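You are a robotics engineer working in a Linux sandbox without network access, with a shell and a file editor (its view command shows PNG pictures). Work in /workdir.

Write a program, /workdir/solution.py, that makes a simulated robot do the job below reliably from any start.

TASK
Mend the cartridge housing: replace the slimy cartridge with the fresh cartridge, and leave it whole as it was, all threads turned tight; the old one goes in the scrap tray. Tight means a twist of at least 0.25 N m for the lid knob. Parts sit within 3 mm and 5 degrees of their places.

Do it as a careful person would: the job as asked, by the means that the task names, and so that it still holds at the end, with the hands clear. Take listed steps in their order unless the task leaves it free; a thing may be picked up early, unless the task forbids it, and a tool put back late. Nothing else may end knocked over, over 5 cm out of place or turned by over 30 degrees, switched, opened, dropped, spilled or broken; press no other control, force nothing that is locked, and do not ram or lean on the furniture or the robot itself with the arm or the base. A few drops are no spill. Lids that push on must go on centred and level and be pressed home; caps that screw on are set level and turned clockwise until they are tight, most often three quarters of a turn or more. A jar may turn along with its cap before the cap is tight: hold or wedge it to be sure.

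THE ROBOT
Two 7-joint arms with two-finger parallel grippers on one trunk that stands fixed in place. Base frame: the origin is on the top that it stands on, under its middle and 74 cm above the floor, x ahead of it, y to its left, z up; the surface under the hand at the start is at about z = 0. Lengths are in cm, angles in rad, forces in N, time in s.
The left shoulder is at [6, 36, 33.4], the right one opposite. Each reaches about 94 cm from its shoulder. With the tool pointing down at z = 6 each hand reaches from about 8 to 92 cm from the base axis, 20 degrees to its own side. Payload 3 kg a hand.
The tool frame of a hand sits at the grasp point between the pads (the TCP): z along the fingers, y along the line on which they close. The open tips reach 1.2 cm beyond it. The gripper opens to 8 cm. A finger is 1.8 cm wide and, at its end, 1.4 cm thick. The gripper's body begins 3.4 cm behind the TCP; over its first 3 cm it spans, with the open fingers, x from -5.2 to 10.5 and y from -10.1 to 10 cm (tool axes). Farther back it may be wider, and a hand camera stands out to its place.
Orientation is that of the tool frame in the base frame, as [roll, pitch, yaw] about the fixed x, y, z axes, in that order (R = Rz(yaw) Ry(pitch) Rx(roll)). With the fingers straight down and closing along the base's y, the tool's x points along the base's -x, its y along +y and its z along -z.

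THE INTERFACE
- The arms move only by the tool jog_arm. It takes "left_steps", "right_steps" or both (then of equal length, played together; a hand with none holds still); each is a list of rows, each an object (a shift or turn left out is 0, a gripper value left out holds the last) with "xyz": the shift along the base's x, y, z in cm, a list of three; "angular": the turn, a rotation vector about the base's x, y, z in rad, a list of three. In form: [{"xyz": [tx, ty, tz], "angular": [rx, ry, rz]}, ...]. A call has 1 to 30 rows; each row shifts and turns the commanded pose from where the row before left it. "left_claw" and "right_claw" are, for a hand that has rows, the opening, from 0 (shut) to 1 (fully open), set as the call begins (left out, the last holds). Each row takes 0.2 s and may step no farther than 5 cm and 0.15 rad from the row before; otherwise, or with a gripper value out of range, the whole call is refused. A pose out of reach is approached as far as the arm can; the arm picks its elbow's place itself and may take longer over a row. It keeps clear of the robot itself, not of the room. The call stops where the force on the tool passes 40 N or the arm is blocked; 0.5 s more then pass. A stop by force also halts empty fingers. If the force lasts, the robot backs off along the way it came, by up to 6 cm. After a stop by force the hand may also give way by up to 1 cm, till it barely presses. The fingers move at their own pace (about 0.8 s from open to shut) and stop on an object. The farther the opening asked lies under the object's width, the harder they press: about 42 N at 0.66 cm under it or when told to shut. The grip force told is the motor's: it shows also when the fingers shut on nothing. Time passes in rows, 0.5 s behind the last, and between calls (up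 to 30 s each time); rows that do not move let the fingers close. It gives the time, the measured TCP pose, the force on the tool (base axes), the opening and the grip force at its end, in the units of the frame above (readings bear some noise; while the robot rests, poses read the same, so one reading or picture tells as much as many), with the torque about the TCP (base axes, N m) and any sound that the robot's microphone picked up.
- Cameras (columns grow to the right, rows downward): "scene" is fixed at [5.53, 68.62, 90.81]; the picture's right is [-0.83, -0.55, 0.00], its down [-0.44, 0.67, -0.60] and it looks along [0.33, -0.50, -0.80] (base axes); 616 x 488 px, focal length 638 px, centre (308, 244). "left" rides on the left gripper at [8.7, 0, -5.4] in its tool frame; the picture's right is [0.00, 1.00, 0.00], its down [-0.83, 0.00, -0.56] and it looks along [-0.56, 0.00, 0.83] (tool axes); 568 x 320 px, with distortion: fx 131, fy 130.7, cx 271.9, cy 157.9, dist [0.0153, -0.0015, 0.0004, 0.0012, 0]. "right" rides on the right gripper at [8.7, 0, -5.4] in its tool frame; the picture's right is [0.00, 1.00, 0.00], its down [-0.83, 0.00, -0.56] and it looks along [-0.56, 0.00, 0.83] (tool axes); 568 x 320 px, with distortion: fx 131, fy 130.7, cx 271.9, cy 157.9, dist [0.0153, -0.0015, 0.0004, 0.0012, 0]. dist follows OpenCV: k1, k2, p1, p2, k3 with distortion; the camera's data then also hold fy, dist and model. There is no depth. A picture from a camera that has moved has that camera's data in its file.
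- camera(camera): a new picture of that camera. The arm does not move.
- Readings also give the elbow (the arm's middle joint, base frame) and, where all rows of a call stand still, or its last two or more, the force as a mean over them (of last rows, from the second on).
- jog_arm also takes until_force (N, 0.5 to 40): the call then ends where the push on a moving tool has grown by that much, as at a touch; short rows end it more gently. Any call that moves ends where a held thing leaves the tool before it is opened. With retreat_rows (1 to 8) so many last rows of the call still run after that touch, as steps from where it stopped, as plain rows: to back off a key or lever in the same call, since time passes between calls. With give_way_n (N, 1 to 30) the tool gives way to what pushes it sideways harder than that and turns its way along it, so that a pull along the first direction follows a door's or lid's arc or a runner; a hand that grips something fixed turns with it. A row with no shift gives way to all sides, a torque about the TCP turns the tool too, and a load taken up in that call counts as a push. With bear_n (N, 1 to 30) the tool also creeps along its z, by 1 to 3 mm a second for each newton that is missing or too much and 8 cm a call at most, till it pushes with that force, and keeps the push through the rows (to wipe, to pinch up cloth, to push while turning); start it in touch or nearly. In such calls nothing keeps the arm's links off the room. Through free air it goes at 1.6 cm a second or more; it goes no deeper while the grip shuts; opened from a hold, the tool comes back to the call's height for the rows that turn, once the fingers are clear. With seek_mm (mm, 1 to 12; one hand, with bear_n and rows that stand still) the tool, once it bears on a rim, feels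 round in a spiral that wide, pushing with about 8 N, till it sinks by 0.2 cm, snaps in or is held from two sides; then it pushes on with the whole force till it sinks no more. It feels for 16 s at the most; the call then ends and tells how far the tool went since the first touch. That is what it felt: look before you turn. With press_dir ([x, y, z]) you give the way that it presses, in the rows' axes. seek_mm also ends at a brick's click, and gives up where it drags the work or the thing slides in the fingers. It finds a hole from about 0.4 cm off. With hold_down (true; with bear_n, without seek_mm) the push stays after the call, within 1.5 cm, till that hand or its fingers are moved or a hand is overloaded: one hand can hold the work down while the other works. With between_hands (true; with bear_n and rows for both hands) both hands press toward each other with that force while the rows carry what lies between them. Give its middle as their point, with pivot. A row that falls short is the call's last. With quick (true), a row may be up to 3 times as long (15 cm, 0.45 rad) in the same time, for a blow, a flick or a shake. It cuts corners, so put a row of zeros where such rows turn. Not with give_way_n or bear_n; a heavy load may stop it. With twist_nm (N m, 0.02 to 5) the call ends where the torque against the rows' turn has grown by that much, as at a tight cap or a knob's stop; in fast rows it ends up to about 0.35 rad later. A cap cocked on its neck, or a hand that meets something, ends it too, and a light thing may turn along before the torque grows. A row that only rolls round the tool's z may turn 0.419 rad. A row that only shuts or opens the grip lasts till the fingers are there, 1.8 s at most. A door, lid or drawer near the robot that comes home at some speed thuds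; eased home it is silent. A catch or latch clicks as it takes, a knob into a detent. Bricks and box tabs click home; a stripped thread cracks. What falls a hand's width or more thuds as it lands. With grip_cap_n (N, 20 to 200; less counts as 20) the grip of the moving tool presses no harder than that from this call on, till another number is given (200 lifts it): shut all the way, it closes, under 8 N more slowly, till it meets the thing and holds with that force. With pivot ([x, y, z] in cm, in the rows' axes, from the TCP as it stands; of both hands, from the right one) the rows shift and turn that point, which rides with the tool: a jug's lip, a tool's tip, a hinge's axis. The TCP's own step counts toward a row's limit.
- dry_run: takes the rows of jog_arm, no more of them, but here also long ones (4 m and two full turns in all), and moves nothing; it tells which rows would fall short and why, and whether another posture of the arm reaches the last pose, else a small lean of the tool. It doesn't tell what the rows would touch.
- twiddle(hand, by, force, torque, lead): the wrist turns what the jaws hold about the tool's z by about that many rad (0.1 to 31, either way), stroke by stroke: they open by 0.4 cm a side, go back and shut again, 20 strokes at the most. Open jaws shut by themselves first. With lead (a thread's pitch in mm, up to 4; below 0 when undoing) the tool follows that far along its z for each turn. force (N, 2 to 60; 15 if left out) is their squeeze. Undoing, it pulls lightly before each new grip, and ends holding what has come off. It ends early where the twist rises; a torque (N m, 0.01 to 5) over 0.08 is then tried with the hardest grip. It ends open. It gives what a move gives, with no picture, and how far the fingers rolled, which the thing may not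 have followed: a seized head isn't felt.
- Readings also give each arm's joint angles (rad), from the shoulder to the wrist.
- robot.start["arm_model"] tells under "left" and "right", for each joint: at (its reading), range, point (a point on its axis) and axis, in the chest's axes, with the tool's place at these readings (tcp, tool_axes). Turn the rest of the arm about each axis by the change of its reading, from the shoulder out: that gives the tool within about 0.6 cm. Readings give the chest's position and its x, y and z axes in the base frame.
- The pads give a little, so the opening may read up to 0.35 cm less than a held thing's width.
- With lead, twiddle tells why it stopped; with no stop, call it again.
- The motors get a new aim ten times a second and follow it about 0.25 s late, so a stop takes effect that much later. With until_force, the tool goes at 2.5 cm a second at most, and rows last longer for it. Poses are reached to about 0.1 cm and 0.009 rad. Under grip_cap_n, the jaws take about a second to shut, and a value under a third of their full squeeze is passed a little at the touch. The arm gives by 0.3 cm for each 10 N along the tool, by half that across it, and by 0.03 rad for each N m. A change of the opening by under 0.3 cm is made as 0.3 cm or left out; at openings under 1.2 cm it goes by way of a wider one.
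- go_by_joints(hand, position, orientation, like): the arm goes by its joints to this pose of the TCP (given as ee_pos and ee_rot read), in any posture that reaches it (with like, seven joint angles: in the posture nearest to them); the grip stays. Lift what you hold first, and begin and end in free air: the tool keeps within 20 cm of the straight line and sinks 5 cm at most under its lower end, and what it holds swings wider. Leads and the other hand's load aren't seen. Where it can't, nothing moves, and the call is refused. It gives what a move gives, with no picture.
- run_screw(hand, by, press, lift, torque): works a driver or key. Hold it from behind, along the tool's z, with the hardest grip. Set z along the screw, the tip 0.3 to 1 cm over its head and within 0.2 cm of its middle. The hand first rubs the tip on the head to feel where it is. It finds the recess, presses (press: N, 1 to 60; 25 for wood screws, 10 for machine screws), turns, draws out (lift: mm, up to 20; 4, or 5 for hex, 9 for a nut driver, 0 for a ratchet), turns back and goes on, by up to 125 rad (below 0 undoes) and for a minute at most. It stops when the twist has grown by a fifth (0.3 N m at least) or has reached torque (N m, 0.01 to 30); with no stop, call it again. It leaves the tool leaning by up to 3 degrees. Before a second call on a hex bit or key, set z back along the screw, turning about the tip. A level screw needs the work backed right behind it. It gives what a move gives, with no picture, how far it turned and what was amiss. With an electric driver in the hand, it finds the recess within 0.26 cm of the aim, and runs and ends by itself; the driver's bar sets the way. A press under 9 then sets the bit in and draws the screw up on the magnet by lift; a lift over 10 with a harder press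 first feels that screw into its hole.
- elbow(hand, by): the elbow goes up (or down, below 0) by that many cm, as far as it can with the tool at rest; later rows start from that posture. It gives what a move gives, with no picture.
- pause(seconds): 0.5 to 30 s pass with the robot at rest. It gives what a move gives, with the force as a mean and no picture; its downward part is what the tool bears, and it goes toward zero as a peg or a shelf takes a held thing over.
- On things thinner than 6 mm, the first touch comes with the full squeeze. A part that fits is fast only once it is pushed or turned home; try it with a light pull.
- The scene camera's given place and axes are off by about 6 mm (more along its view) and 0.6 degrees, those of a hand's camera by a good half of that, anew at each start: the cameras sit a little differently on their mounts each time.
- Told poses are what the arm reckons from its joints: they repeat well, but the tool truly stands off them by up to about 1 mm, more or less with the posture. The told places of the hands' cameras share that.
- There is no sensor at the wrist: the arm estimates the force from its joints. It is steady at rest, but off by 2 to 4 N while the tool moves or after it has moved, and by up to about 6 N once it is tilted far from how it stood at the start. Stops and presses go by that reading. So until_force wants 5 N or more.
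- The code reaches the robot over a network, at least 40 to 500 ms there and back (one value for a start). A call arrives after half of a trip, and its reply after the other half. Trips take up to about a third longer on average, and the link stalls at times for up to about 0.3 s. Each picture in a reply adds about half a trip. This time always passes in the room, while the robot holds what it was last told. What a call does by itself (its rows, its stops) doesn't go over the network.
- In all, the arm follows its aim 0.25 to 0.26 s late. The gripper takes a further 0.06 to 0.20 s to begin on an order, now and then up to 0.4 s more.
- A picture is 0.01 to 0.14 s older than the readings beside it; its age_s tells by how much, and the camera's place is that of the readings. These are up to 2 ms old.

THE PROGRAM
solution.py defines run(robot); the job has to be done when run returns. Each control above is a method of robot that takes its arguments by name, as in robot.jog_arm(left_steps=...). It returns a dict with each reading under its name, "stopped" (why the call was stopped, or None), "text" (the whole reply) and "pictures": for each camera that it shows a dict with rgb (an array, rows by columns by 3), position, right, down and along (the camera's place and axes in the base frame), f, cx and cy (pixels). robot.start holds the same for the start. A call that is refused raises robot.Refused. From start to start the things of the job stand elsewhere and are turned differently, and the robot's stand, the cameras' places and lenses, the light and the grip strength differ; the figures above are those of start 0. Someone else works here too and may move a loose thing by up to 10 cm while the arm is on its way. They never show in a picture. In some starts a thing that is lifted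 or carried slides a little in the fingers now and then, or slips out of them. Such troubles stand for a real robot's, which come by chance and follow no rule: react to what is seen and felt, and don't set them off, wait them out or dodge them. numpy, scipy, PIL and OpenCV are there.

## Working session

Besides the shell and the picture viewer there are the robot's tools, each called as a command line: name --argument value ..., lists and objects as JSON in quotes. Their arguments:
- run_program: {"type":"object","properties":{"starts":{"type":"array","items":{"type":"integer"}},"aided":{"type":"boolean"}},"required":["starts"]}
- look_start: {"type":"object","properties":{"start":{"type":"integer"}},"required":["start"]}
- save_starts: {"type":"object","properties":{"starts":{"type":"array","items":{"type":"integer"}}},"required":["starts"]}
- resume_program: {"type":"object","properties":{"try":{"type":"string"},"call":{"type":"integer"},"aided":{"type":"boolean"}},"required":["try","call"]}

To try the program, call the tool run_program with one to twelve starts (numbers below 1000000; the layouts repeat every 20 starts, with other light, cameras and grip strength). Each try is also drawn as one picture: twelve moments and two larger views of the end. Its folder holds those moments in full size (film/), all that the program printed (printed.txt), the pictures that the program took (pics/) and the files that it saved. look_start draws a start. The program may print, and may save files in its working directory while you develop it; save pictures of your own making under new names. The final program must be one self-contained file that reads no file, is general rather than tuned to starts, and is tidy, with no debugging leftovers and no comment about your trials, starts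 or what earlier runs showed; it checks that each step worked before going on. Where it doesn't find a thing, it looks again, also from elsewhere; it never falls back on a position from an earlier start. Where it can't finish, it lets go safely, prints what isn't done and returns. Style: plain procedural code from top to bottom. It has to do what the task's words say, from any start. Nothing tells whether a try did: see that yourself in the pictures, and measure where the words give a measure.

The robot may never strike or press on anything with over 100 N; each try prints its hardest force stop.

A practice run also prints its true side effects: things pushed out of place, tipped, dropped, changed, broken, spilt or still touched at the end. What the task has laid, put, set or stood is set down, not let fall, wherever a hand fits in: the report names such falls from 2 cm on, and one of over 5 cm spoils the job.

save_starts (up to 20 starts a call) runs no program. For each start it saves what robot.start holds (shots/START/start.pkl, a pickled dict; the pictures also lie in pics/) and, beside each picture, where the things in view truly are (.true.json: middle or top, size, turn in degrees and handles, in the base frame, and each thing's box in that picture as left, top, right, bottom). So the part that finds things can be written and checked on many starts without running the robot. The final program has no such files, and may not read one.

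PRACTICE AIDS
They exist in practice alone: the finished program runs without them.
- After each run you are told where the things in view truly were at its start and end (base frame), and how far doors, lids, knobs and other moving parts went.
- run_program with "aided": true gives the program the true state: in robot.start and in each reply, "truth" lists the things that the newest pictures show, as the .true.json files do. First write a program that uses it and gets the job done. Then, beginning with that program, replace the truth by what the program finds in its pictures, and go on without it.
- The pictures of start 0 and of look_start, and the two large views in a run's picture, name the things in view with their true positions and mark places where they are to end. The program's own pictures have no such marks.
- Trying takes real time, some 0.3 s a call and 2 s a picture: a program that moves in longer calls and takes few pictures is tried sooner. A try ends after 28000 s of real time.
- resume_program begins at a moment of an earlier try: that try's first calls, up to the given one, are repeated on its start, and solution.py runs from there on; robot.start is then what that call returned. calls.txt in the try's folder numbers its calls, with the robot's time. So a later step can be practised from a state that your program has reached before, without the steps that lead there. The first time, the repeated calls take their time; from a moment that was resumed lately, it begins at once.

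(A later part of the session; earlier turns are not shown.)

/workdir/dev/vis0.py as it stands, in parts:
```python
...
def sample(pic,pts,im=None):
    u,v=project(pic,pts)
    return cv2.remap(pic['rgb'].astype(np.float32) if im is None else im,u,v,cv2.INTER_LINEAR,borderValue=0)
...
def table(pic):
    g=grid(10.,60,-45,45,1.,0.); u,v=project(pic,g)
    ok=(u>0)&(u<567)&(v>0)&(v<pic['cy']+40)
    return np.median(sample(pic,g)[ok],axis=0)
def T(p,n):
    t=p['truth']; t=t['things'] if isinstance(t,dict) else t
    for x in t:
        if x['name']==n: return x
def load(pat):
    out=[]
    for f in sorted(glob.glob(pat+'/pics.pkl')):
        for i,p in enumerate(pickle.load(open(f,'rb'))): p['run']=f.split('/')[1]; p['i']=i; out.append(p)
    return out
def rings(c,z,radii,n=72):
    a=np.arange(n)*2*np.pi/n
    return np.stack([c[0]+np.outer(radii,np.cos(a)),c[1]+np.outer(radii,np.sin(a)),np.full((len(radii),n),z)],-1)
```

View /workdir/pics/m.png

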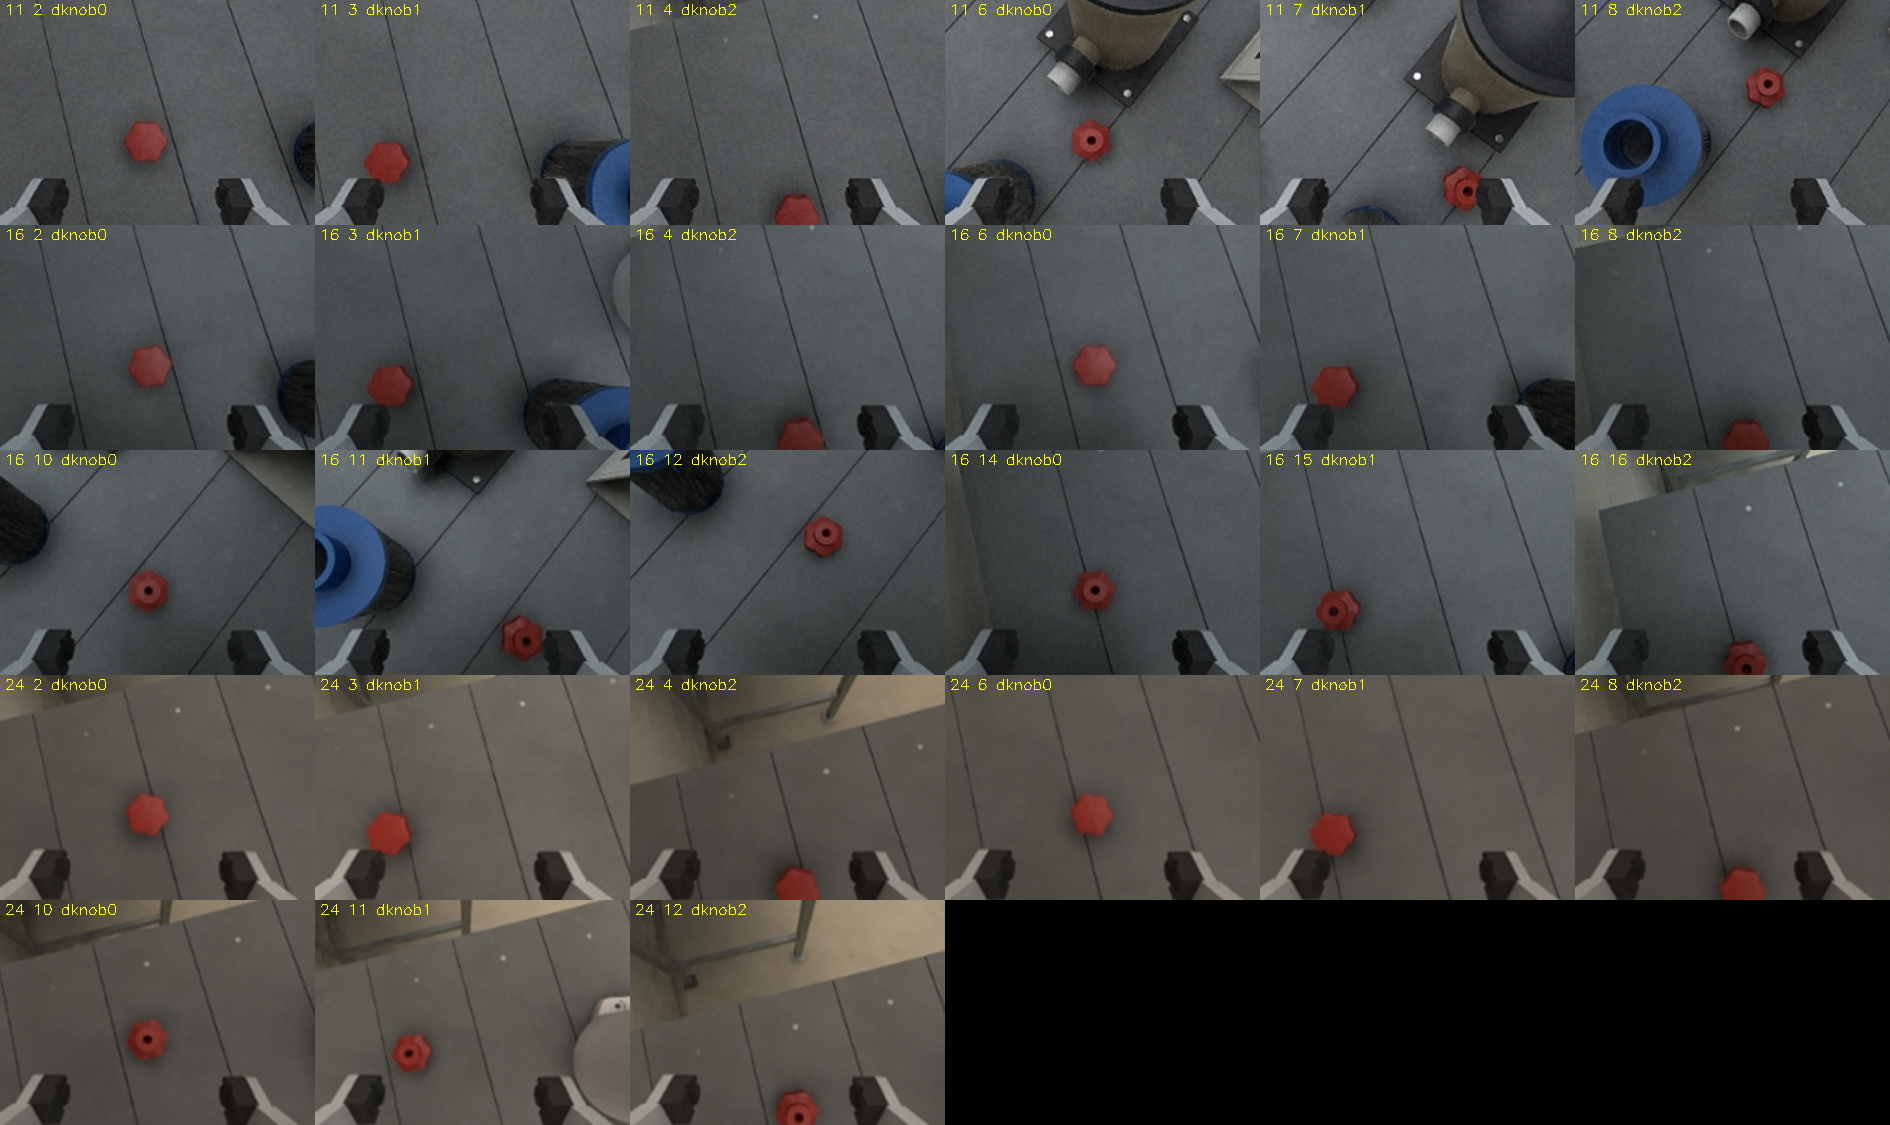

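```bash
cd /workdir; ls; ls dev runs; cat dev/motion.py; cat dev/a1.py
```

```text
crop.py
dev
pics
runs
shots
solution.py
start0
dev:
a1.py
a2.py
e1.py
e10.py
e11.py
e12.py
e2.py
e3.py
e4.py
e5.py
e6.py
e7.py
e8.py
e9.py
lib.py
mont.py
motion.py
pm.py
pr.sh
vis0.py

runs:
002_start0
003_start0
004_start0
005_start0
006_start0
007_start0
008_start0
009_start0
010_start0
011_start0
012_start0
013_start0
013_start1
013_start2
013_start20
013_start3
013_start7
014_start0
014_start5
015_start0
015_start5
015_start8
016_start12
016_start4
017_start0
017_start1
017_start10
017_start14
017_start2
017_start3
017_start5
017_start6
017_start7
017_start9
018_start11
018_start13
018_start15
018_start16
018_start17
018_start18
018_start19
018_start21
018_start24
018_start25
018_start26
018_start8
import cv2
import numpy as np
from scipy.spatial.transform import Rotation

SHOULDER = {'left': np.array([6.0, 36.0]), 'right': np.array([6.0, -36.0])}
PARK = {'left': np.array([28.0, 62.0, 45.0]), 'right': np.array([28.0, -62.0, 45.0])}
CAMERA_IN_TOOL = np.array([8.7, 0.0, -5.4])
LEAN = 0.715
CLEAR_Z = 31.0
STILL = {'xyz': [0.0, 0.0, 0.0]}
readings = {}


class Stuck(Exception):
    pass


def note(reply):
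    readings.update(reply)
    return reply


def at(xy, z):
    return np.array([xy[0], xy[1], z], float)


def heading(yaw):
    return np.array([np.cos(yaw), np.sin(yaw)])


def bearing(hand, xy):
    d = np.asarray(xy)[:2] - SHOULDER[hand]
    return np.arctan2(d[1], d[0])


def attitude(yaw, lean):
    return Rotation.from_euler('ZY', [yaw, lean + np.pi])


def pose(hand):
    place = np.array(readings[hand + '_ee_pos'], float)
    axes = Rotation.from_euler('xyz', readings[hand + '_ee_rot']).as_matrix()
    yaw = np.arctan2(-axes[0, 1], axes[1, 1])
    lean = np.arctan2(-axes[:2, 2] @ heading(yaw), -axes[2, 2])
    wound = bearing(hand, place) - readings[hand + '_joint angles'][6]
    return place, yaw + 2 * np.pi * np.round((wound - yaw) / (2 * np.pi)), lean


def move(robot, hand, place, yaw=None, lean=None, step=4.0, **options):
    place0, yaw0, lean0 = pose(hand)
    yaw = yaw0 if yaw is None else yaw
    lean = lean0 if lean is None else lean
    shift = np.asarray(place, float) - place0
    count = int(max(np.linalg.norm(shift) / step, np.hypot(yaw - yaw0, lean - lean0) / 0.11)) + 1
    before = Rotation.from_euler('xyz', readings[hand + '_ee_rot'])
    rows = []
    for share in np.arange(1, count + 1) / count:
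        after = attitude(yaw0 + share * (yaw - yaw0), lean0 + share * (lean - lean0))
        rows.append({'xyz': (shift / count).tolist(), 'angular': (after * before.inv()).as_rotvec().tolist()})
        before = after
    rows += [STILL] * 2
    for first in range(0, len(rows), 30):
        reply = note(robot.jog_arm(**{hand + '_steps': rows[first:first + 30]}, **options))
        if reply['stopped']:
            return False
    return np.linalg.norm(pose(hand)[0] - place) < 0.5


def jaws(robot, hand, opening):
    note(robot.jog_arm(**{hand + '_steps': [STILL] * 4, hand + '_claw': opening / 8.0}))


def travel(robot, hand, place, yaw, lean, height=CLEAR_Z):
    start = pose(hand)[0]
    ok = True
    if start[2] < height - 0.5:
        ok = move(robot, hand, at(start, height))
    ok = ok and move(robot, hand, at(place, max(height, place[2])), yaw, lean)
    if ok and place[2] < height:
        ok = move(robot, hand, place)
    return ok


def holds(hand):
    return 3.3 < readings[hand + '_finger_gap'] < 5.4 and readings[hand + '_grip_force'] > 5


def touch_down(robot, hand, z):
    xy = pose(hand)[0]
    if pose(hand)[0][2] > z + 2.7:
        move(robot, hand, at(xy, z + 2.5), step=3)
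    for _ in range(3):
        if not holds(hand): break
        move(robot, hand, at(xy, z - 0.6), step=0.25, until_force=7)
        if pose(hand)[0][2] < z + 0.4 or readings[hand + '_contact_force'][2] > 5:
            break
    return pose(hand)[0][2]
import pickle
PICS=[]
def tr(name):
    t=readings['truth']
    t=t['things'] if isinstance(t,dict) else t
    for x in t:
        if x['name']==name: return x
def info(h,name,tag):
    t=tr(name); p,yaw,lean=pose(h)
    print(' ',tag,'t%.0f'%readings['time'],h[0],p.round(2),'gap',readings[h+'_finger_gap'],'F',readings[h+'_contact_force'],(readings['stopped'] or '')[-60:-20] if readings['stopped'] and 'as much' not in readings['stopped'] else '', (name,(np.array(t['centre'])-p).round(1).tolist(),'tilt',t['tilt']) if t else None)
def snap(robot,h,tag):
    r=robot.camera(camera=h); readings['truth']=r['truth']
    PICS.append({'tag':tag,'hand':h,'pic':r['pictures'][h],'truth':r['truth'],'pos':readings[h+'_ee_pos'],'rot':readings[h+'_ee_rot']})
def view(robot,h,xy,zc,yaw,tag,height=CLEAR_Z):
    p=at(xy,zc)-attitude(yaw,LEAN).apply(CAMERA_IN_TOOL)
    near=np.linalg.norm(pose(h)[0][:2]-p[:2])<7 and pose(h)[0][2]>p[2]-1 and abs(pose(h)[1]-yaw)<0.2
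    ok=move(robot,h,p,yaw,LEAN) if near else travel(robot,h,p,yaw,LEAN,height)
    if not ok: print('  !! view short',tag,p.round(1),pose(h),readings['text'][-300:])
    snap(robot,h,tag)
def locate(robot,h,name,xy,zc,yaw,tag):
    for k in range(4):
        view(robot,h,xy,zc,yaw,tag)
        t=tr(name)
        if t is None:
            view(robot,h,xy,50,yaw,tag+'_high'); t=tr(name)
            if t is None: raise Stuck('not seen '+name)
        c=np.array(t['centre'][:2])
        if t['tilt']>15: raise Stuck('toppled %s %s'%(name,t))
        if np.linalg.norm(c-xy)<1.5: return c,t
        print('  moved',name,np.round(xy,1),c)
        xy=c
    raise Stuck('restless '+name)
def grip(robot,h,xy,z,yaw,lean,opening,name):
    off=heading(yaw)*(0.5 if lean else 0)
    p=pose(h)[0]
    ok=move(robot,h,at(xy+off,max(p[2],z+5)),yaw,lean,**{h+'_claw':opening/8})
    ok=ok and move(robot,h,at(xy+off,z+4),step=3)
    ok=ok and move(robot,h,at(xy+off,z),step=0.6,until_force=10)
    if not ok:
        info(h,name,'!! grip descent stopped'); move(robot,h,at(pose(h)[0],z+6)); return False
    if lean: move(robot,h,at(xy+off*0.2,z))
    return True
def shut(robot,h,name):
    jaws(robot,h,0)
    if not holds(h): info(h,name,'!! not gripped')
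    readings['rel']=np.array(tr(name)['centre'])-pose(h)[0]
    return holds(h)
def carry(robot,h,name,*ways):
    for w in ways:
        ok=move(robot,h,*w,step=3)
        if not holds(h):
            info(h,name,'!! LOST'); print('     heard',readings.get('heard'),'going to',np.round(w[0],1)); jaws(robot,h,8); return False
        if not ok: info(h,name,'!! carry short'); print(readings['text'][-300:])
    if np.abs(np.array(tr(name)['centre'])-pose(h)[0]-readings.get('rel',0)).max()>0.25 or tr(name)['tilt']>2: info(h,name,'!! slid from %s'%np.round(readings.get('rel',0),1))
    return True
def release(robot,h,opening=6.2):
    p,yaw,lean=pose(h)
    jaws(robot,h,opening)
    move(robot,h,at(p[:2]+heading(yaw)*(0.5 if lean>0.3 else 0),p[2]+5),step=2)
def seat(robot,h,name,z):
    got=touch_down(robot,h,z); info(h,name,'touch %.2f'%(got-z))
    if got>z+0.45 and holds(h):
        r=note(robot.jog_arm(**{h+'_steps':[STILL]*3},bear_n=10,seek_mm=4)); print('    ',r['stopped'],r['text'].split('\n')[-1][:200]); info(h,name,'seek')
def job(robot):
    R,L='right','left'; Q=np.pi/2
    travel(robot,L,PARK[L],0,0)
    view(robot,R,(46,-12),55,0.0,'over')
    hc=np.array(tr('lid knob')['centre'][:2]); fc=np.array(tr('fresh cartridge')['centre'][:2])
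    for yaw in (-0.4,0.6,Q): hc,t=locate(robot,R,'lid knob',hc,36,yaw,'knob')
    spots=[np.array([x,y],float) for x in range(40,62,2) for y in range(-44,-8,2)]
    spots=[s for s in spots if np.linalg.norm(s-hc)>22 and np.linalg.norm(s-fc)>20 and s[1]<-17]
    ks=min(spots,key=lambda s:np.linalg.norm(s-hc)); ls=min([s for s in spots if np.linalg.norm(s-ks)>18],key=lambda s:np.linalg.norm(s-hc))
    print('housing',hc,'fresh',fc,'spots',ks,ls)
    Y=np.radians(30); rng=np.random.default_rng(int(abs(fc[0]*1000+fc[1]*10))); e1=heading(rng.uniform(0,6.28))*rng.choice([0.12,0.2,0.3]); e2=heading(rng.uniform(0,6.28))*rng.choice([0.12,0.2,0.3]); print('errs',e1.round(2),e2.round(2))
    grip(robot,R,hc,20.5,Y,0,7,'lid knob')
    for i in range(4):
        r=note(robot.twiddle(hand=R,by=-14,force=20,lead=-1.25))
        if r['stopped']: break
    info(R,'lid knob','undone'); readings['rel']=np.array(tr('lid knob')['centre'])-pose(R)[0]
    if carry(robot,R,'lid knob',(at(pose(R)[0],24.5),),(at(ks,24.5),Y,0)):
        touch_down(robot,R,1.9); release(robot,R,7)
    for k in range(4):
        lc,t=locate(robot,R,'housing lid',hc,36,Q,'lid_on'); z=t['centre'][2]+2.2
        if np.linalg.norm(lc-hc)>15: break
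        if grip(robot,R,lc,z,Y,0,7,'housing lid') and shut(robot,R,'housing lid') and carry(robot,R,'housing lid',(at(lc,26.5),),(at(ls,26.5),)):
            touch_down(robot,R,5.1); release(robot,R,7); break
    view(robot,R,hc,33,Q,'tank_old')
    travel(robot,R,PARK[R],0,0)
    view(robot,L,hc+[0,25],50,-Q,'overL')
    tc=np.array(tr('scrap tray')['centre'][:2])
    tc,t=locate(robot,L,'scrap tray',tc,36,-Q,'tray')
    view(robot,L,hc,33,0.4,'tank_old')
    oc=hc
    for k in range(5):
        oc,t=locate(robot,L,'slimy cartridge',oc,33,-Q,'tank_old' if k==0 else 'old'); z=t['centre'][2]+5.88
        if np.abs(oc-tc).max()<2.5: break
        if grip(robot,L,oc,z,-Q,LEAN,6,'slimy cartridge') and shut(robot,L,'slimy cartridge') and carry(robot,L,'slimy cartridge',(at(pose(L)[0],33.5),),(at(tc,33.5),)):
            snap(robot,L,'held_old')
            touch_down(robot,L,12.55); release(robot,L); oc=tc
    travel(robot,L,PARK[L],0,0)
    for k in range(5):
        hc,t=locate(robot,R,'housing tank',hc,33,Q,'tank')
        yaw=Q if np.linalg.norm(fc-hc)<3 else bearing(R,fc)-0.4
        fc,t=locate(robot,R,'fresh cartridge',fc,33 if np.linalg.norm(fc-hc)<15 else 28,yaw,'fresh'); z=t['centre'][2]+5.88
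        if np.linalg.norm(fc-hc)<0.2: break
        if grip(robot,R,fc,z,yaw,LEAN,6.5,'fresh cartridge') and shut(robot,R,'fresh cartridge') and carry(robot,R,'fresh cartridge',(at(pose(R)[0],33.5),),(at(hc+0.1*heading(Q),33.5),Q,LEAN)):
            snap(robot,R,'held_fresh')
            touch_down(robot,R,14.15); info(R,'fresh cartridge','down'); release(robot,R,6); fc=hc
    lc=ls
    for k in range(4):
        lc,t=locate(robot,R,'housing lid',lc,36 if np.linalg.norm(lc-hc)<15 else 24,Q if np.linalg.norm(lc-hc)<15 else Y,'lid'); z=t['centre'][2]+2.2
        if np.linalg.norm(lc-hc)<0.3 and z<18: break
        if grip(robot,R,lc,z,Y,0,7,'housing lid') and shut(robot,R,'housing lid') and carry(robot,R,'housing lid',(at(lc,26.5),),(at(hc+e1,26.5),)):
            snap(robot,R,'held_lid')
            seat(robot,R,'housing lid',17.8); release(robot,R,7); lc=hc
    kc=ks
    for k in range(4):
        kc,t=locate(robot,R,'lid knob',kc,18,Y,'knob_table')
        yaw=np.radians(t['yaw']%60)
        if grip(robot,R,kc,2.0,yaw,0,7,'lid knob') and shut(robot,R,'lid knob') and carry(robot,R,'lid knob',(at(kc,24.5),),(at(hc+e2,24.5),Y,0)):
            snap(robot,R,'held_knob')
            seat(robot,R,'lid knob',21.0)
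            if holds(R): break
    total=0
    move(robot,R,at(hc,pose(R)[0][2]))
    for i in range(4):
        r=note(robot.twiddle(hand=R,by=14,force=20,lead=1.25,torque=0.5)); total+=r['fingers rolled']
        if r['stopped']: break
    info(R,'lid knob','tight %.1f'%total)
    r=note(robot.twiddle(hand=R,by=0.6,force=20,lead=1.25,torque=0.45)); print('  check',r['stopped'],r['fingers rolled'])
    view(robot,R,hc,36,Q,'end')
    travel(robot,R,PARK[R],0,0)
def run(robot):
    note(robot.start)
    try: job(robot)
    except Stuck as e: print('STUCK',e)
    finally: pickle.dump(PICS,open('pics.pkl','wb'))
```

```bash
cd /workdir; cat dev/vis0.py; cat dev/pm.py; cat /tmp/t2.py; nproc; free -g
```

```text
import cv2,numpy as np,pickle,glob
def project(pic,pts):
    d=np.asarray(pts,float)-pic['position']
    depth=np.maximum(d@pic['along'],1e-3)
    x=d@pic['right']/depth; y=d@pic['down']/depth
    k1,k2,p1,p2,k3=pic['dist']
    r2=np.minimum(x*x+y*y,9.0); g=1+r2*(k1+r2*(k2+r2*k3))
    u=pic['f']*(x*g+2*p1*x*y+p2*(r2+2*x*x))+pic['cx']
    v=pic['fy']*(y*g+p1*(r2+2*y*y)+2*p2*x*y)+pic['cy']
    return u.astype(np.float32),v.astype(np.float32)
def sample(pic,pts,im=None):
    u,v=project(pic,pts)
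    return cv2.remap(pic['rgb'].astype(np.float32) if im is None else im,u,v,cv2.INTER_LINEAR,borderValue=0)
def grid(x0,x1,y0,y1,st,z):
    X,Y=np.meshgrid(np.arange(x0,x1,st),np.arange(y0,y1,st),indexing='ij')
    return np.stack([X,Y,np.full_like(X,z)],-1)
def table(pic):
    g=grid(10.,60,-45,45,1.,0.); u,v=project(pic,g)
    ok=(u>0)&(u<567)&(v>0)&(v<pic['cy']+40)
    return np.median(sample(pic,g)[ok],axis=0)
def T(p,n):
    t=p['truth']; t=t['things'] if isinstance(t,dict) else t
    for x in t:
        if x['name']==n: return x
def load(pat):
    out=[]
    for f in sorted(glob.glob(pat+'/pics.pkl')):
        for i,p in enumerate(pickle.load(open(f,'rb'))): p['run']=f.split('/')[1]; p['i']=i; out.append(p)
    return out
def rings(c,z,radii,n=72):
    a=np.arange(n)*2*np.pi/n
    return np.stack([c[0]+np.outer(radii,np.cos(a)),c[1]+np.outer(radii,np.sin(a)),np.full((len(radii),n),z)],-1)
import sys,pickle,cv2,numpy as np
# pm.py out cols scale tags(comma or all) runs...
out,cols,sc,tags=sys.argv[1],int(sys.argv[2]),float(sys.argv[3]),sys.argv[4]
runs=sys.argv[5:]; crop=None
if runs[0].startswith('crop='): crop=[int(x) for x in runs[0][5:].split(',')]; runs=runs[1:]
ims=[]
for r in runs:
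    for i,p in enumerate(pickle.load(open(r+'/pics.pkl','rb'))):
        if tags=='all' or p['tag'] in tags.split(',') or str(i) in tags.split(','):
            im=p['pic']['rgb'][...,::-1].copy()
            if crop: im=im[crop[1]:crop[3],crop[0]:crop[2]]
            im=cv2.resize(im,None,fx=sc,fy=sc,interpolation=cv2.INTER_CUBIC if sc>1 else cv2.INTER_AREA)
            cv2.putText(im,'%s %d %s'%(r.rstrip('/').split('start')[-1],i,p['tag']),(4,14),0,0.5,(0,255,255),1); ims.append(im)
H,W=ims[0].shape[:2]; rows=-(-len(ims)//cols)
M=np.zeros((rows*H,cols*W,3),np.uint8)
for k,i in enumerate(ims): M[k//cols*H:k//cols*H+H,k%cols*W:k%cols*W+W]=cv2.resize(i,(W,H))
cv2.imwrite(out,M)
import sys; sys.path.insert(0,'dev')
from vis0 import *
for r in ('017_start0','017_start3'):
    for p in load('runs/'+r):
        t=T(p,'fresh cartridge')
        if p['i']<16: print(r,p['i'],p['tag'],p['hand'],t and t['centre'])
from scipy.optimize import minimize
def prof(pic,c,z,radii):
    s=sample(pic,rings(c,z,radii)); return s
def fit(pic,c,z,r0,r1):
    radii=np.arange(r0,r1,0.07); w=table(pic)
    def f(c):
        s=np.tanh(np.diff(prof(pic,c,z,radii)/w,axis=0)/0.1)
        return -(s.mean(1)**2).sum()
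    return minimize(f,c,method='Nelder-Mead',options=dict(initial_simplex=np.array(c)+[[0,0],[.3,0],[0,.3]],xatol=.005)).x
import matplotlib; matplotlib.use('Agg'); import matplotlib.pyplot as plt
P=load('runs/01[67]_*')
fig,ax=plt.subplots(3,3,figsize=(18,12)); ax=ax.ravel()
for k,(tag,name,z,r0,r1,on) in enumerate((('tank','housing tank',13.5,5.8,7.6,1),('tank_old','housing tank',13.5,5.8,7.6,1),('lid_on','housing lid',14.5,5.8,7.6,1),('lid','housing lid',1.8,5.8,7.6,0),('fresh','fresh cartridge',10.5,4.2,5.4,0),('fresh','fresh cartridge',12.5,4.2,5.4,1),('tank_old','slimy cartridge',12.5,4.2,5.4,1),('old','slimy cartridge',10.9,4.2,5.4,0),('knob_table','lid knob',2.8,1.7,3,0))):
    for p in P:
        t=T(p,name)
        if p['tag']!=tag or not t or np.linalg.norm(np.array(t['centre'][:2])-p['pic']['position'][:2])>1.5: continue
        if name in('housing lid','fresh cartridge') and (t['foot_top_z'][0]>1)!=on: continue
        c=fit(p['pic'],t['centre'][:2],z,r0,r1); R=np.arange(0,8.5,0.05)
        s=np.median(prof(p['pic'],c,z,R),1)/table(p['pic'])
        ax[k].plot(R,s.mean(1),'k',lw=.5); ax[k].plot(R,(s[:,0]-s[:,2])/s.sum(1)*3,'r',lw=.5)
    ax[k].set_title('%s %s z%s'%(tag,name,z)); ax[k].set_xticks(np.arange(0,8.5,.5)); ax[k].grid(); ax[k].set_ylim(-1,1.6)
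plt.tight_layout(); plt.savefig('pics/m.png',dpi=100)
2
               total        used        free      shared  buff/cache   available
Mem:               3           0           3           0           0           3
Swap:              0           0           0
```

```bash
cd /workdir; python dev/pm.py pics/m.png 3 1.0 all runs/017_start1; python - <<'E'
import sys; sys.path.insert(0,'dev')
from vis0 import *
P=load('runs/017_start1')
print(len(P))
import json
t=P[0]['truth']; print(json.dumps(t)[:3500])
E
```

```text
23
[{"name": "fresh cartridge", "centre": [42.3, -32.7, 6.3], "size": [9.6, 9.6, 12.5], "yaw": -35.0, "tilt": 0, "foot_top_z": [0.0, 12.5]}, {"name": "housing lid", "centre": [35.0, 0.0, 15.6], "size": [13.6, 13.6, 5.8], "yaw": -90.0, "tilt": 0, "foot_top_z": [12.7, 18.5]}, {"name": "lid knob", "centre": [35.0, 0.0, 19.9], "size": [5.1, 4.4, 2.8], "yaw": -90.0, "tilt": 0, "foot_top_z": [18.5, 21.3]}, {"name": "scrap", "top": [30.9, 29.1, 0.4], "size": [14.4, 14.4], "yaw": -72.0}, {"name": "housing tank", "centre": [35.0, 0.0, 9.9], "size": [23.6, 16.0, 19.7], "yaw": -90.0, "tilt": 0, "foot_top_z": [0.0, 19.7]}]
```

View /workdir/pics/m.png

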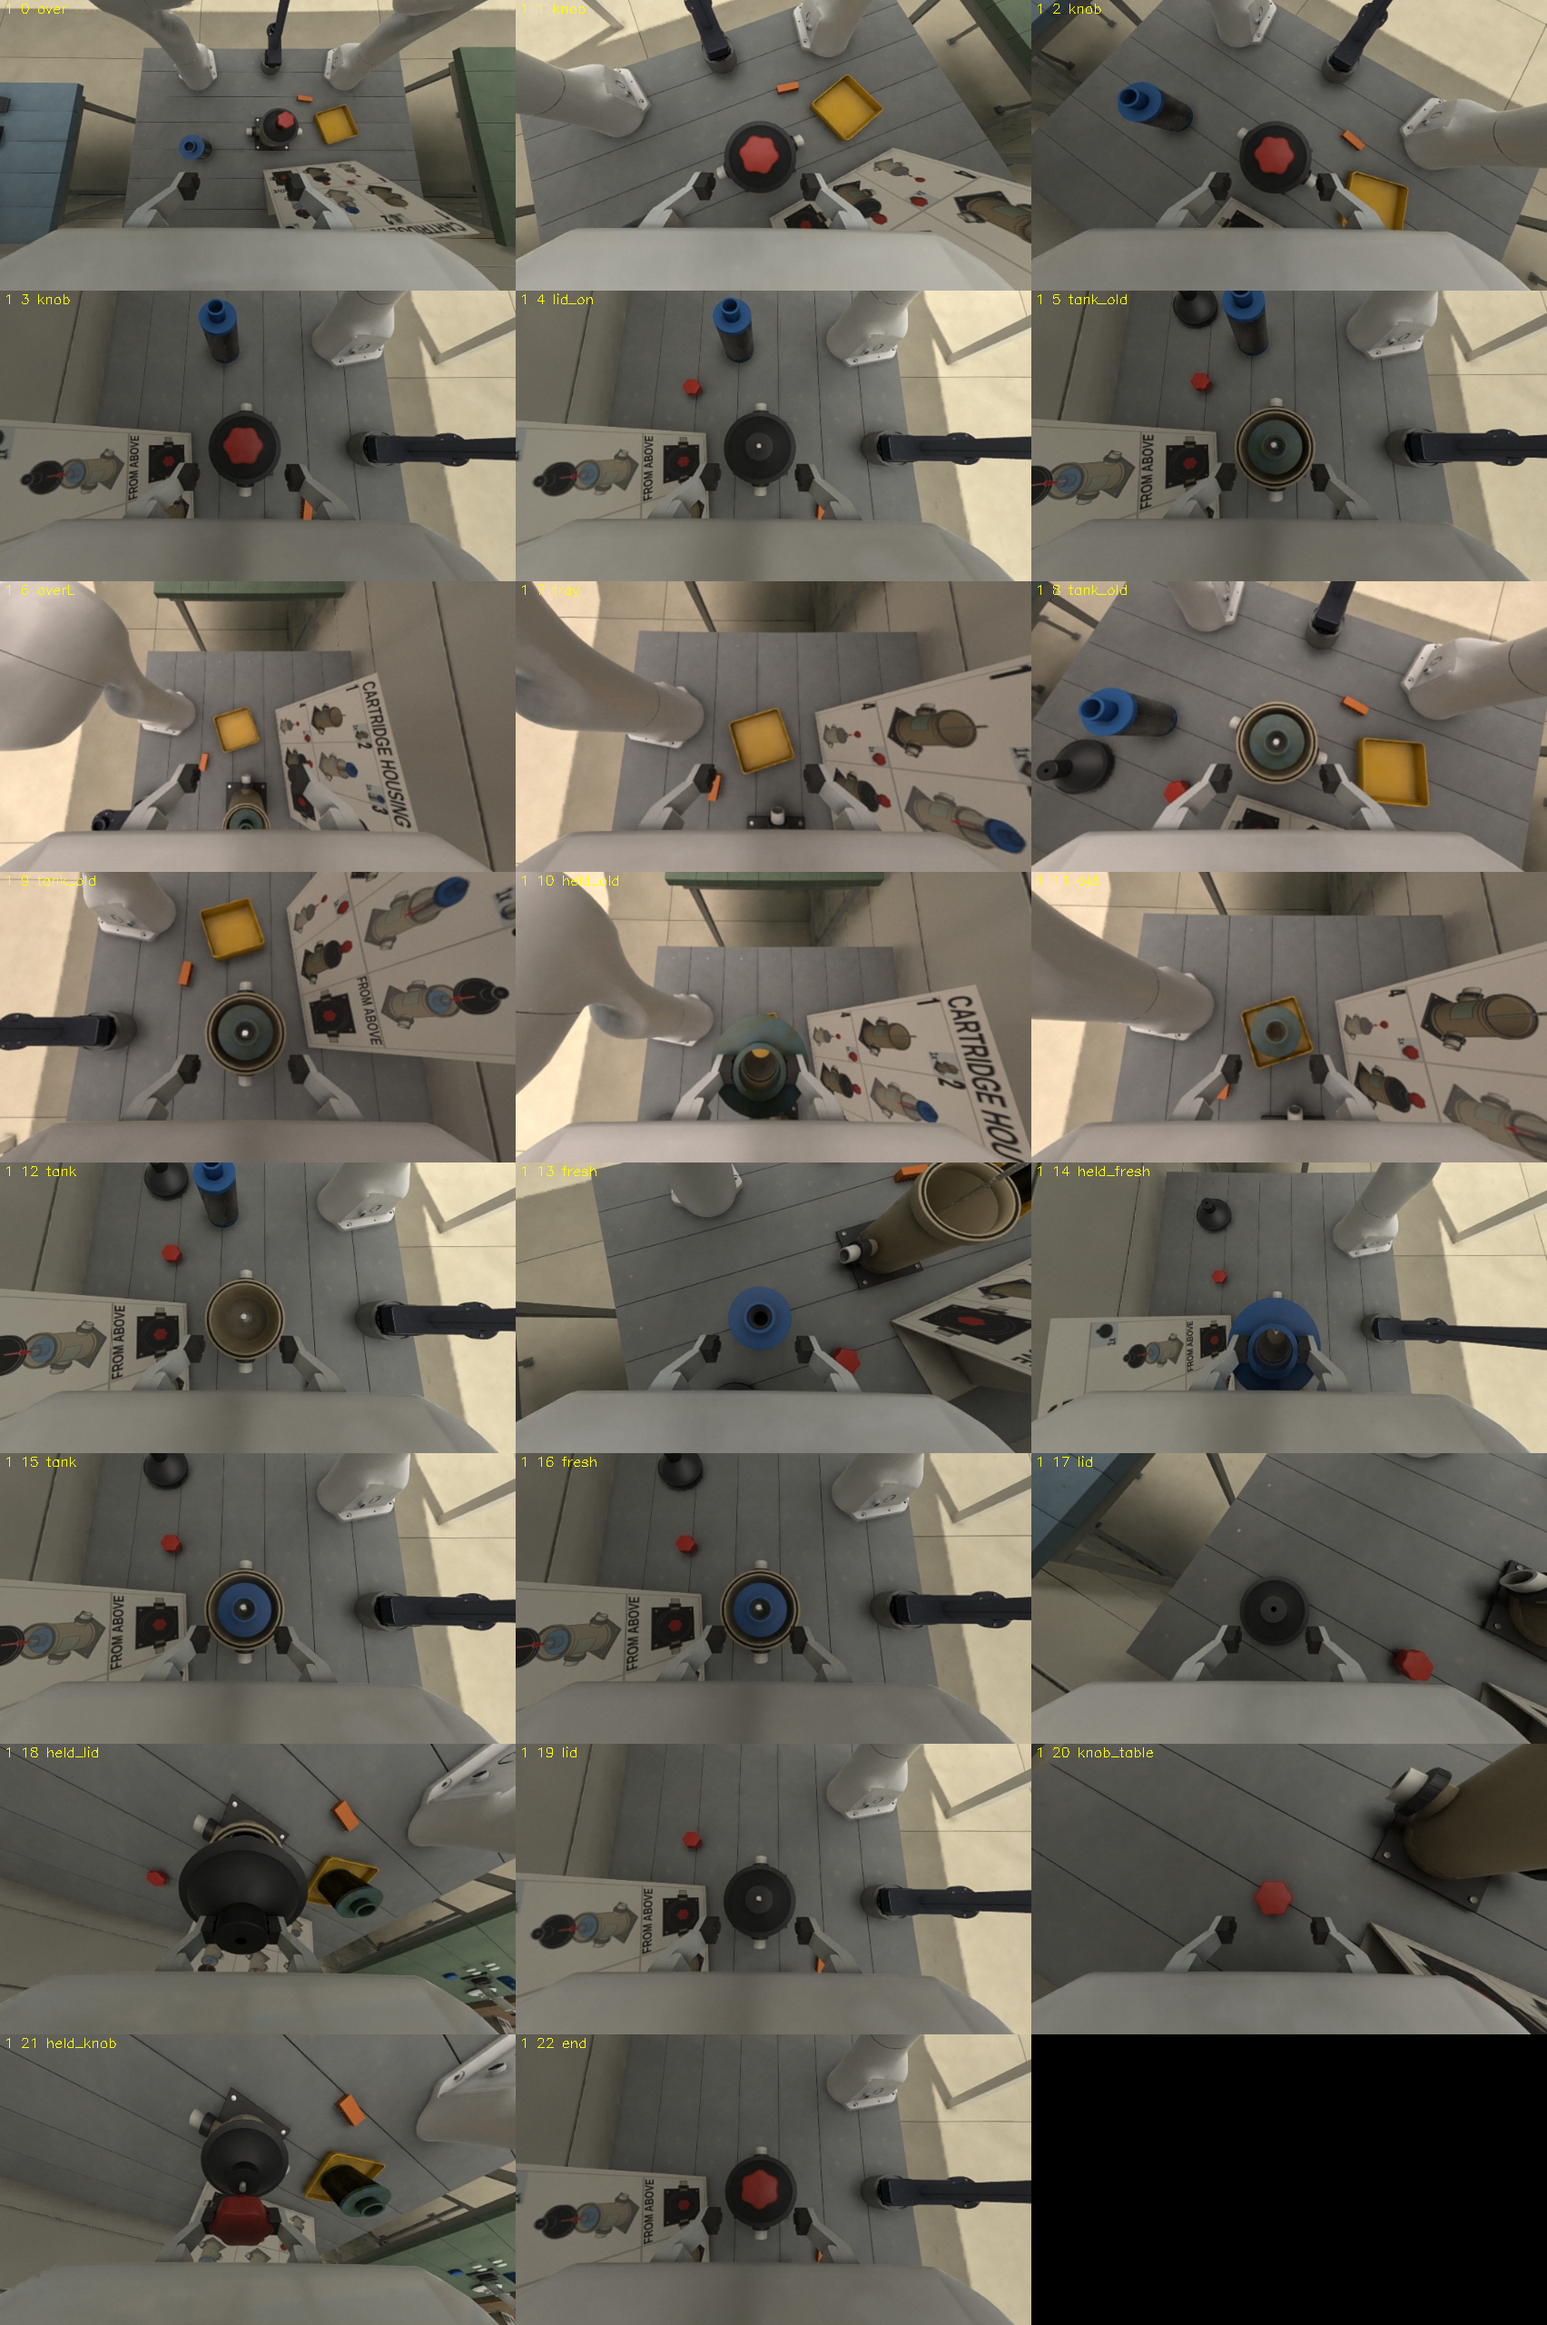

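```bash
cd /workdir; cat >> dev/vis0.py <<'E'
class Plot:
    def __init__(s,x0,x1,y0,y1,title,W=600,H=330):
        s.im=np.full((H,W,3),255,np.uint8); s.b=(x0,x1,y0,y1); s.W,s.H=W,H
        for x in np.arange(np.ceil(x0),x1,0.5):
            u=s.p(x,0)[0]; cv2.line(s.im,(int(u),0),(int(u),H),(200,200,200) if x%1==0 else (235,235,235))
            if x%1==0: cv2.putText(s.im,'%g'%x,(int(u)+2,H-4),0,0.4,(0,0,0))
        for y in np.arange(np.ceil(y0*2)/2,y1,0.5):
            v=s.p(0,y)[1]; cv2.line(s.im,(0,int(v)),(W,int(v)),(220,220,220)); cv2.putText(s.im,'%g'%y,(2,int(v)-2),0,0.4,(0,0,0))
        cv2.putText(s.im,title,(40,14),0,0.5,(0,0,0))
    def p(s,x,y):
        x0,x1,y0,y1=s.b; return (np.asarray(x)-x0)/(x1-x0)*s.W,(y1-np.asarray(y))/(y1-y0)*s.H
    def line(s,x,y,c):
        cv2.polylines(s.im,[(np.stack(s.p(x,y),1)*16).astype(np.int32)],False,c,1,cv2.LINE_AA,4)
def tile(ims,cols,out):
    H,W=ims[0].shape[:2]; rows=-(-len(ims)//cols); M=np.zeros((rows*H,cols*W,3),np.uint8)
    for k,i in enumerate(ims): M[k//cols*H:k//cols*H+H,k%cols*W:k%cols*W+W]=i
    cv2.imwrite(out,M)
E
cat > /tmp/t2.py <<'E'
import sys; sys.path.insert(0,'dev')
from vis0 import *
from scipy.optimize import minimize
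def prof(pic,c,z,radii): return sample(pic,rings(c,z,radii))
def fit(pic,c,z,r0,r1):
    radii=np.arange(r0,r1,0.07); w=table(pic)
    def f(c):
        s=np.tanh(np.diff(prof(pic,c,z,radii)/w,axis=0)/0.1)
        return -(s.mean(1)**2).sum()
    return minimize(f,c,method='Nelder-Mead',options=dict(initial_simplex=np.array(c)+[[0,0],[.3,0],[0,.3]],xatol=.005)).x
P=load('runs/01[67]_*'); ims=[]
for k,(tag,name,z,r0,r1,on) in enumerate((('tank','housing tank',13.5,5.8,7.6,1),('tank_old','housing tank',13.5,5.8,7.6,1),('lid_on','housing lid',14.5,5.8,7.6,1),('lid','housing lid',1.8,5.8,7.6,0),('fresh','fresh cartridge',10.5,4.2,5.4,0),('fresh','fresh cartridge',12.5,4.2,5.4,1),('tank_old','slimy cartridge',12.5,4.2,5.4,1),('old','slimy cartridge',10.9,4.2,5.4,0),('knob_table','lid knob',2.8,1.7,3,0))):
    pl=Plot(0,8.5,-1,1.7,'%s %s z%s'%(tag,name,z)); E=[]
    for p in P:
        t=T(p,name)
        if p['tag']!=tag or not t or np.linalg.norm(np.array(t['centre'][:2])-p['pic']['position'][:2])>1.5: continue
        if name in('housing lid','fresh cartridge') and (t['foot_top_z'][0]>1)!=on: continue
        c=fit(p['pic'],t['centre'][:2],z,r0,r1); R=np.arange(0,8.5,0.05); E.append(c-t['centre'][:2])
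        s=np.median(prof(p['pic'],c,z,R),1)/table(p['pic'])
        pl.line(R,s.mean(1),(0,0,0)); pl.line(R,(s[:,0]-s[:,2])/s.sum(1)*3,(0,0,255))
    ims.append(pl.im); print(tag,name,len(E),np.std(E,0).round(2),np.abs(E).max())
tile(ims,3,'pics/m.png')
E
python /tmp/t2.py
```

```text
tank housing tank 24 [0.16 0.17] 0.5842759581445081
tank_old housing tank 36 [0.16 0.18] 0.4618492584178959
lid_on housing lid 12 [0.17 0.17] 0.5807415256218177
lid housing lid 13 [0.17 0.21] 0.8098032206297106
fresh fresh cartridge 14 [0.18 0.15] 0.5049832565825625
fresh fresh cartridge 11 [0.17 0.16] 0.5592395304101956
tank_old slimy cartridge 36 [0.22 0.19] 0.5886175426421687
old slimy cartridge 11 [0.14 0.19] 0.3495553784770955
knob_table lid knob 10 [0.13 0.19] 0.701342656257065/tmp/t2.py:20: RuntimeWarning: invalid value encountered in divide
  pl.line(R,s.mean(1),(0,0,0)); pl.line(R,(s[:,0]-s[:,2])/s.sum(1)*3,(0,0,255))
/workdir/dev/vis0.py:45: RuntimeWarning: invalid value encountered in cast
  cv2.polylines(s.im,[(np.stack(s.p(x,y),1)*16).astype(np.int32)],False,c,1,cv2.LINE_AA,4)
```

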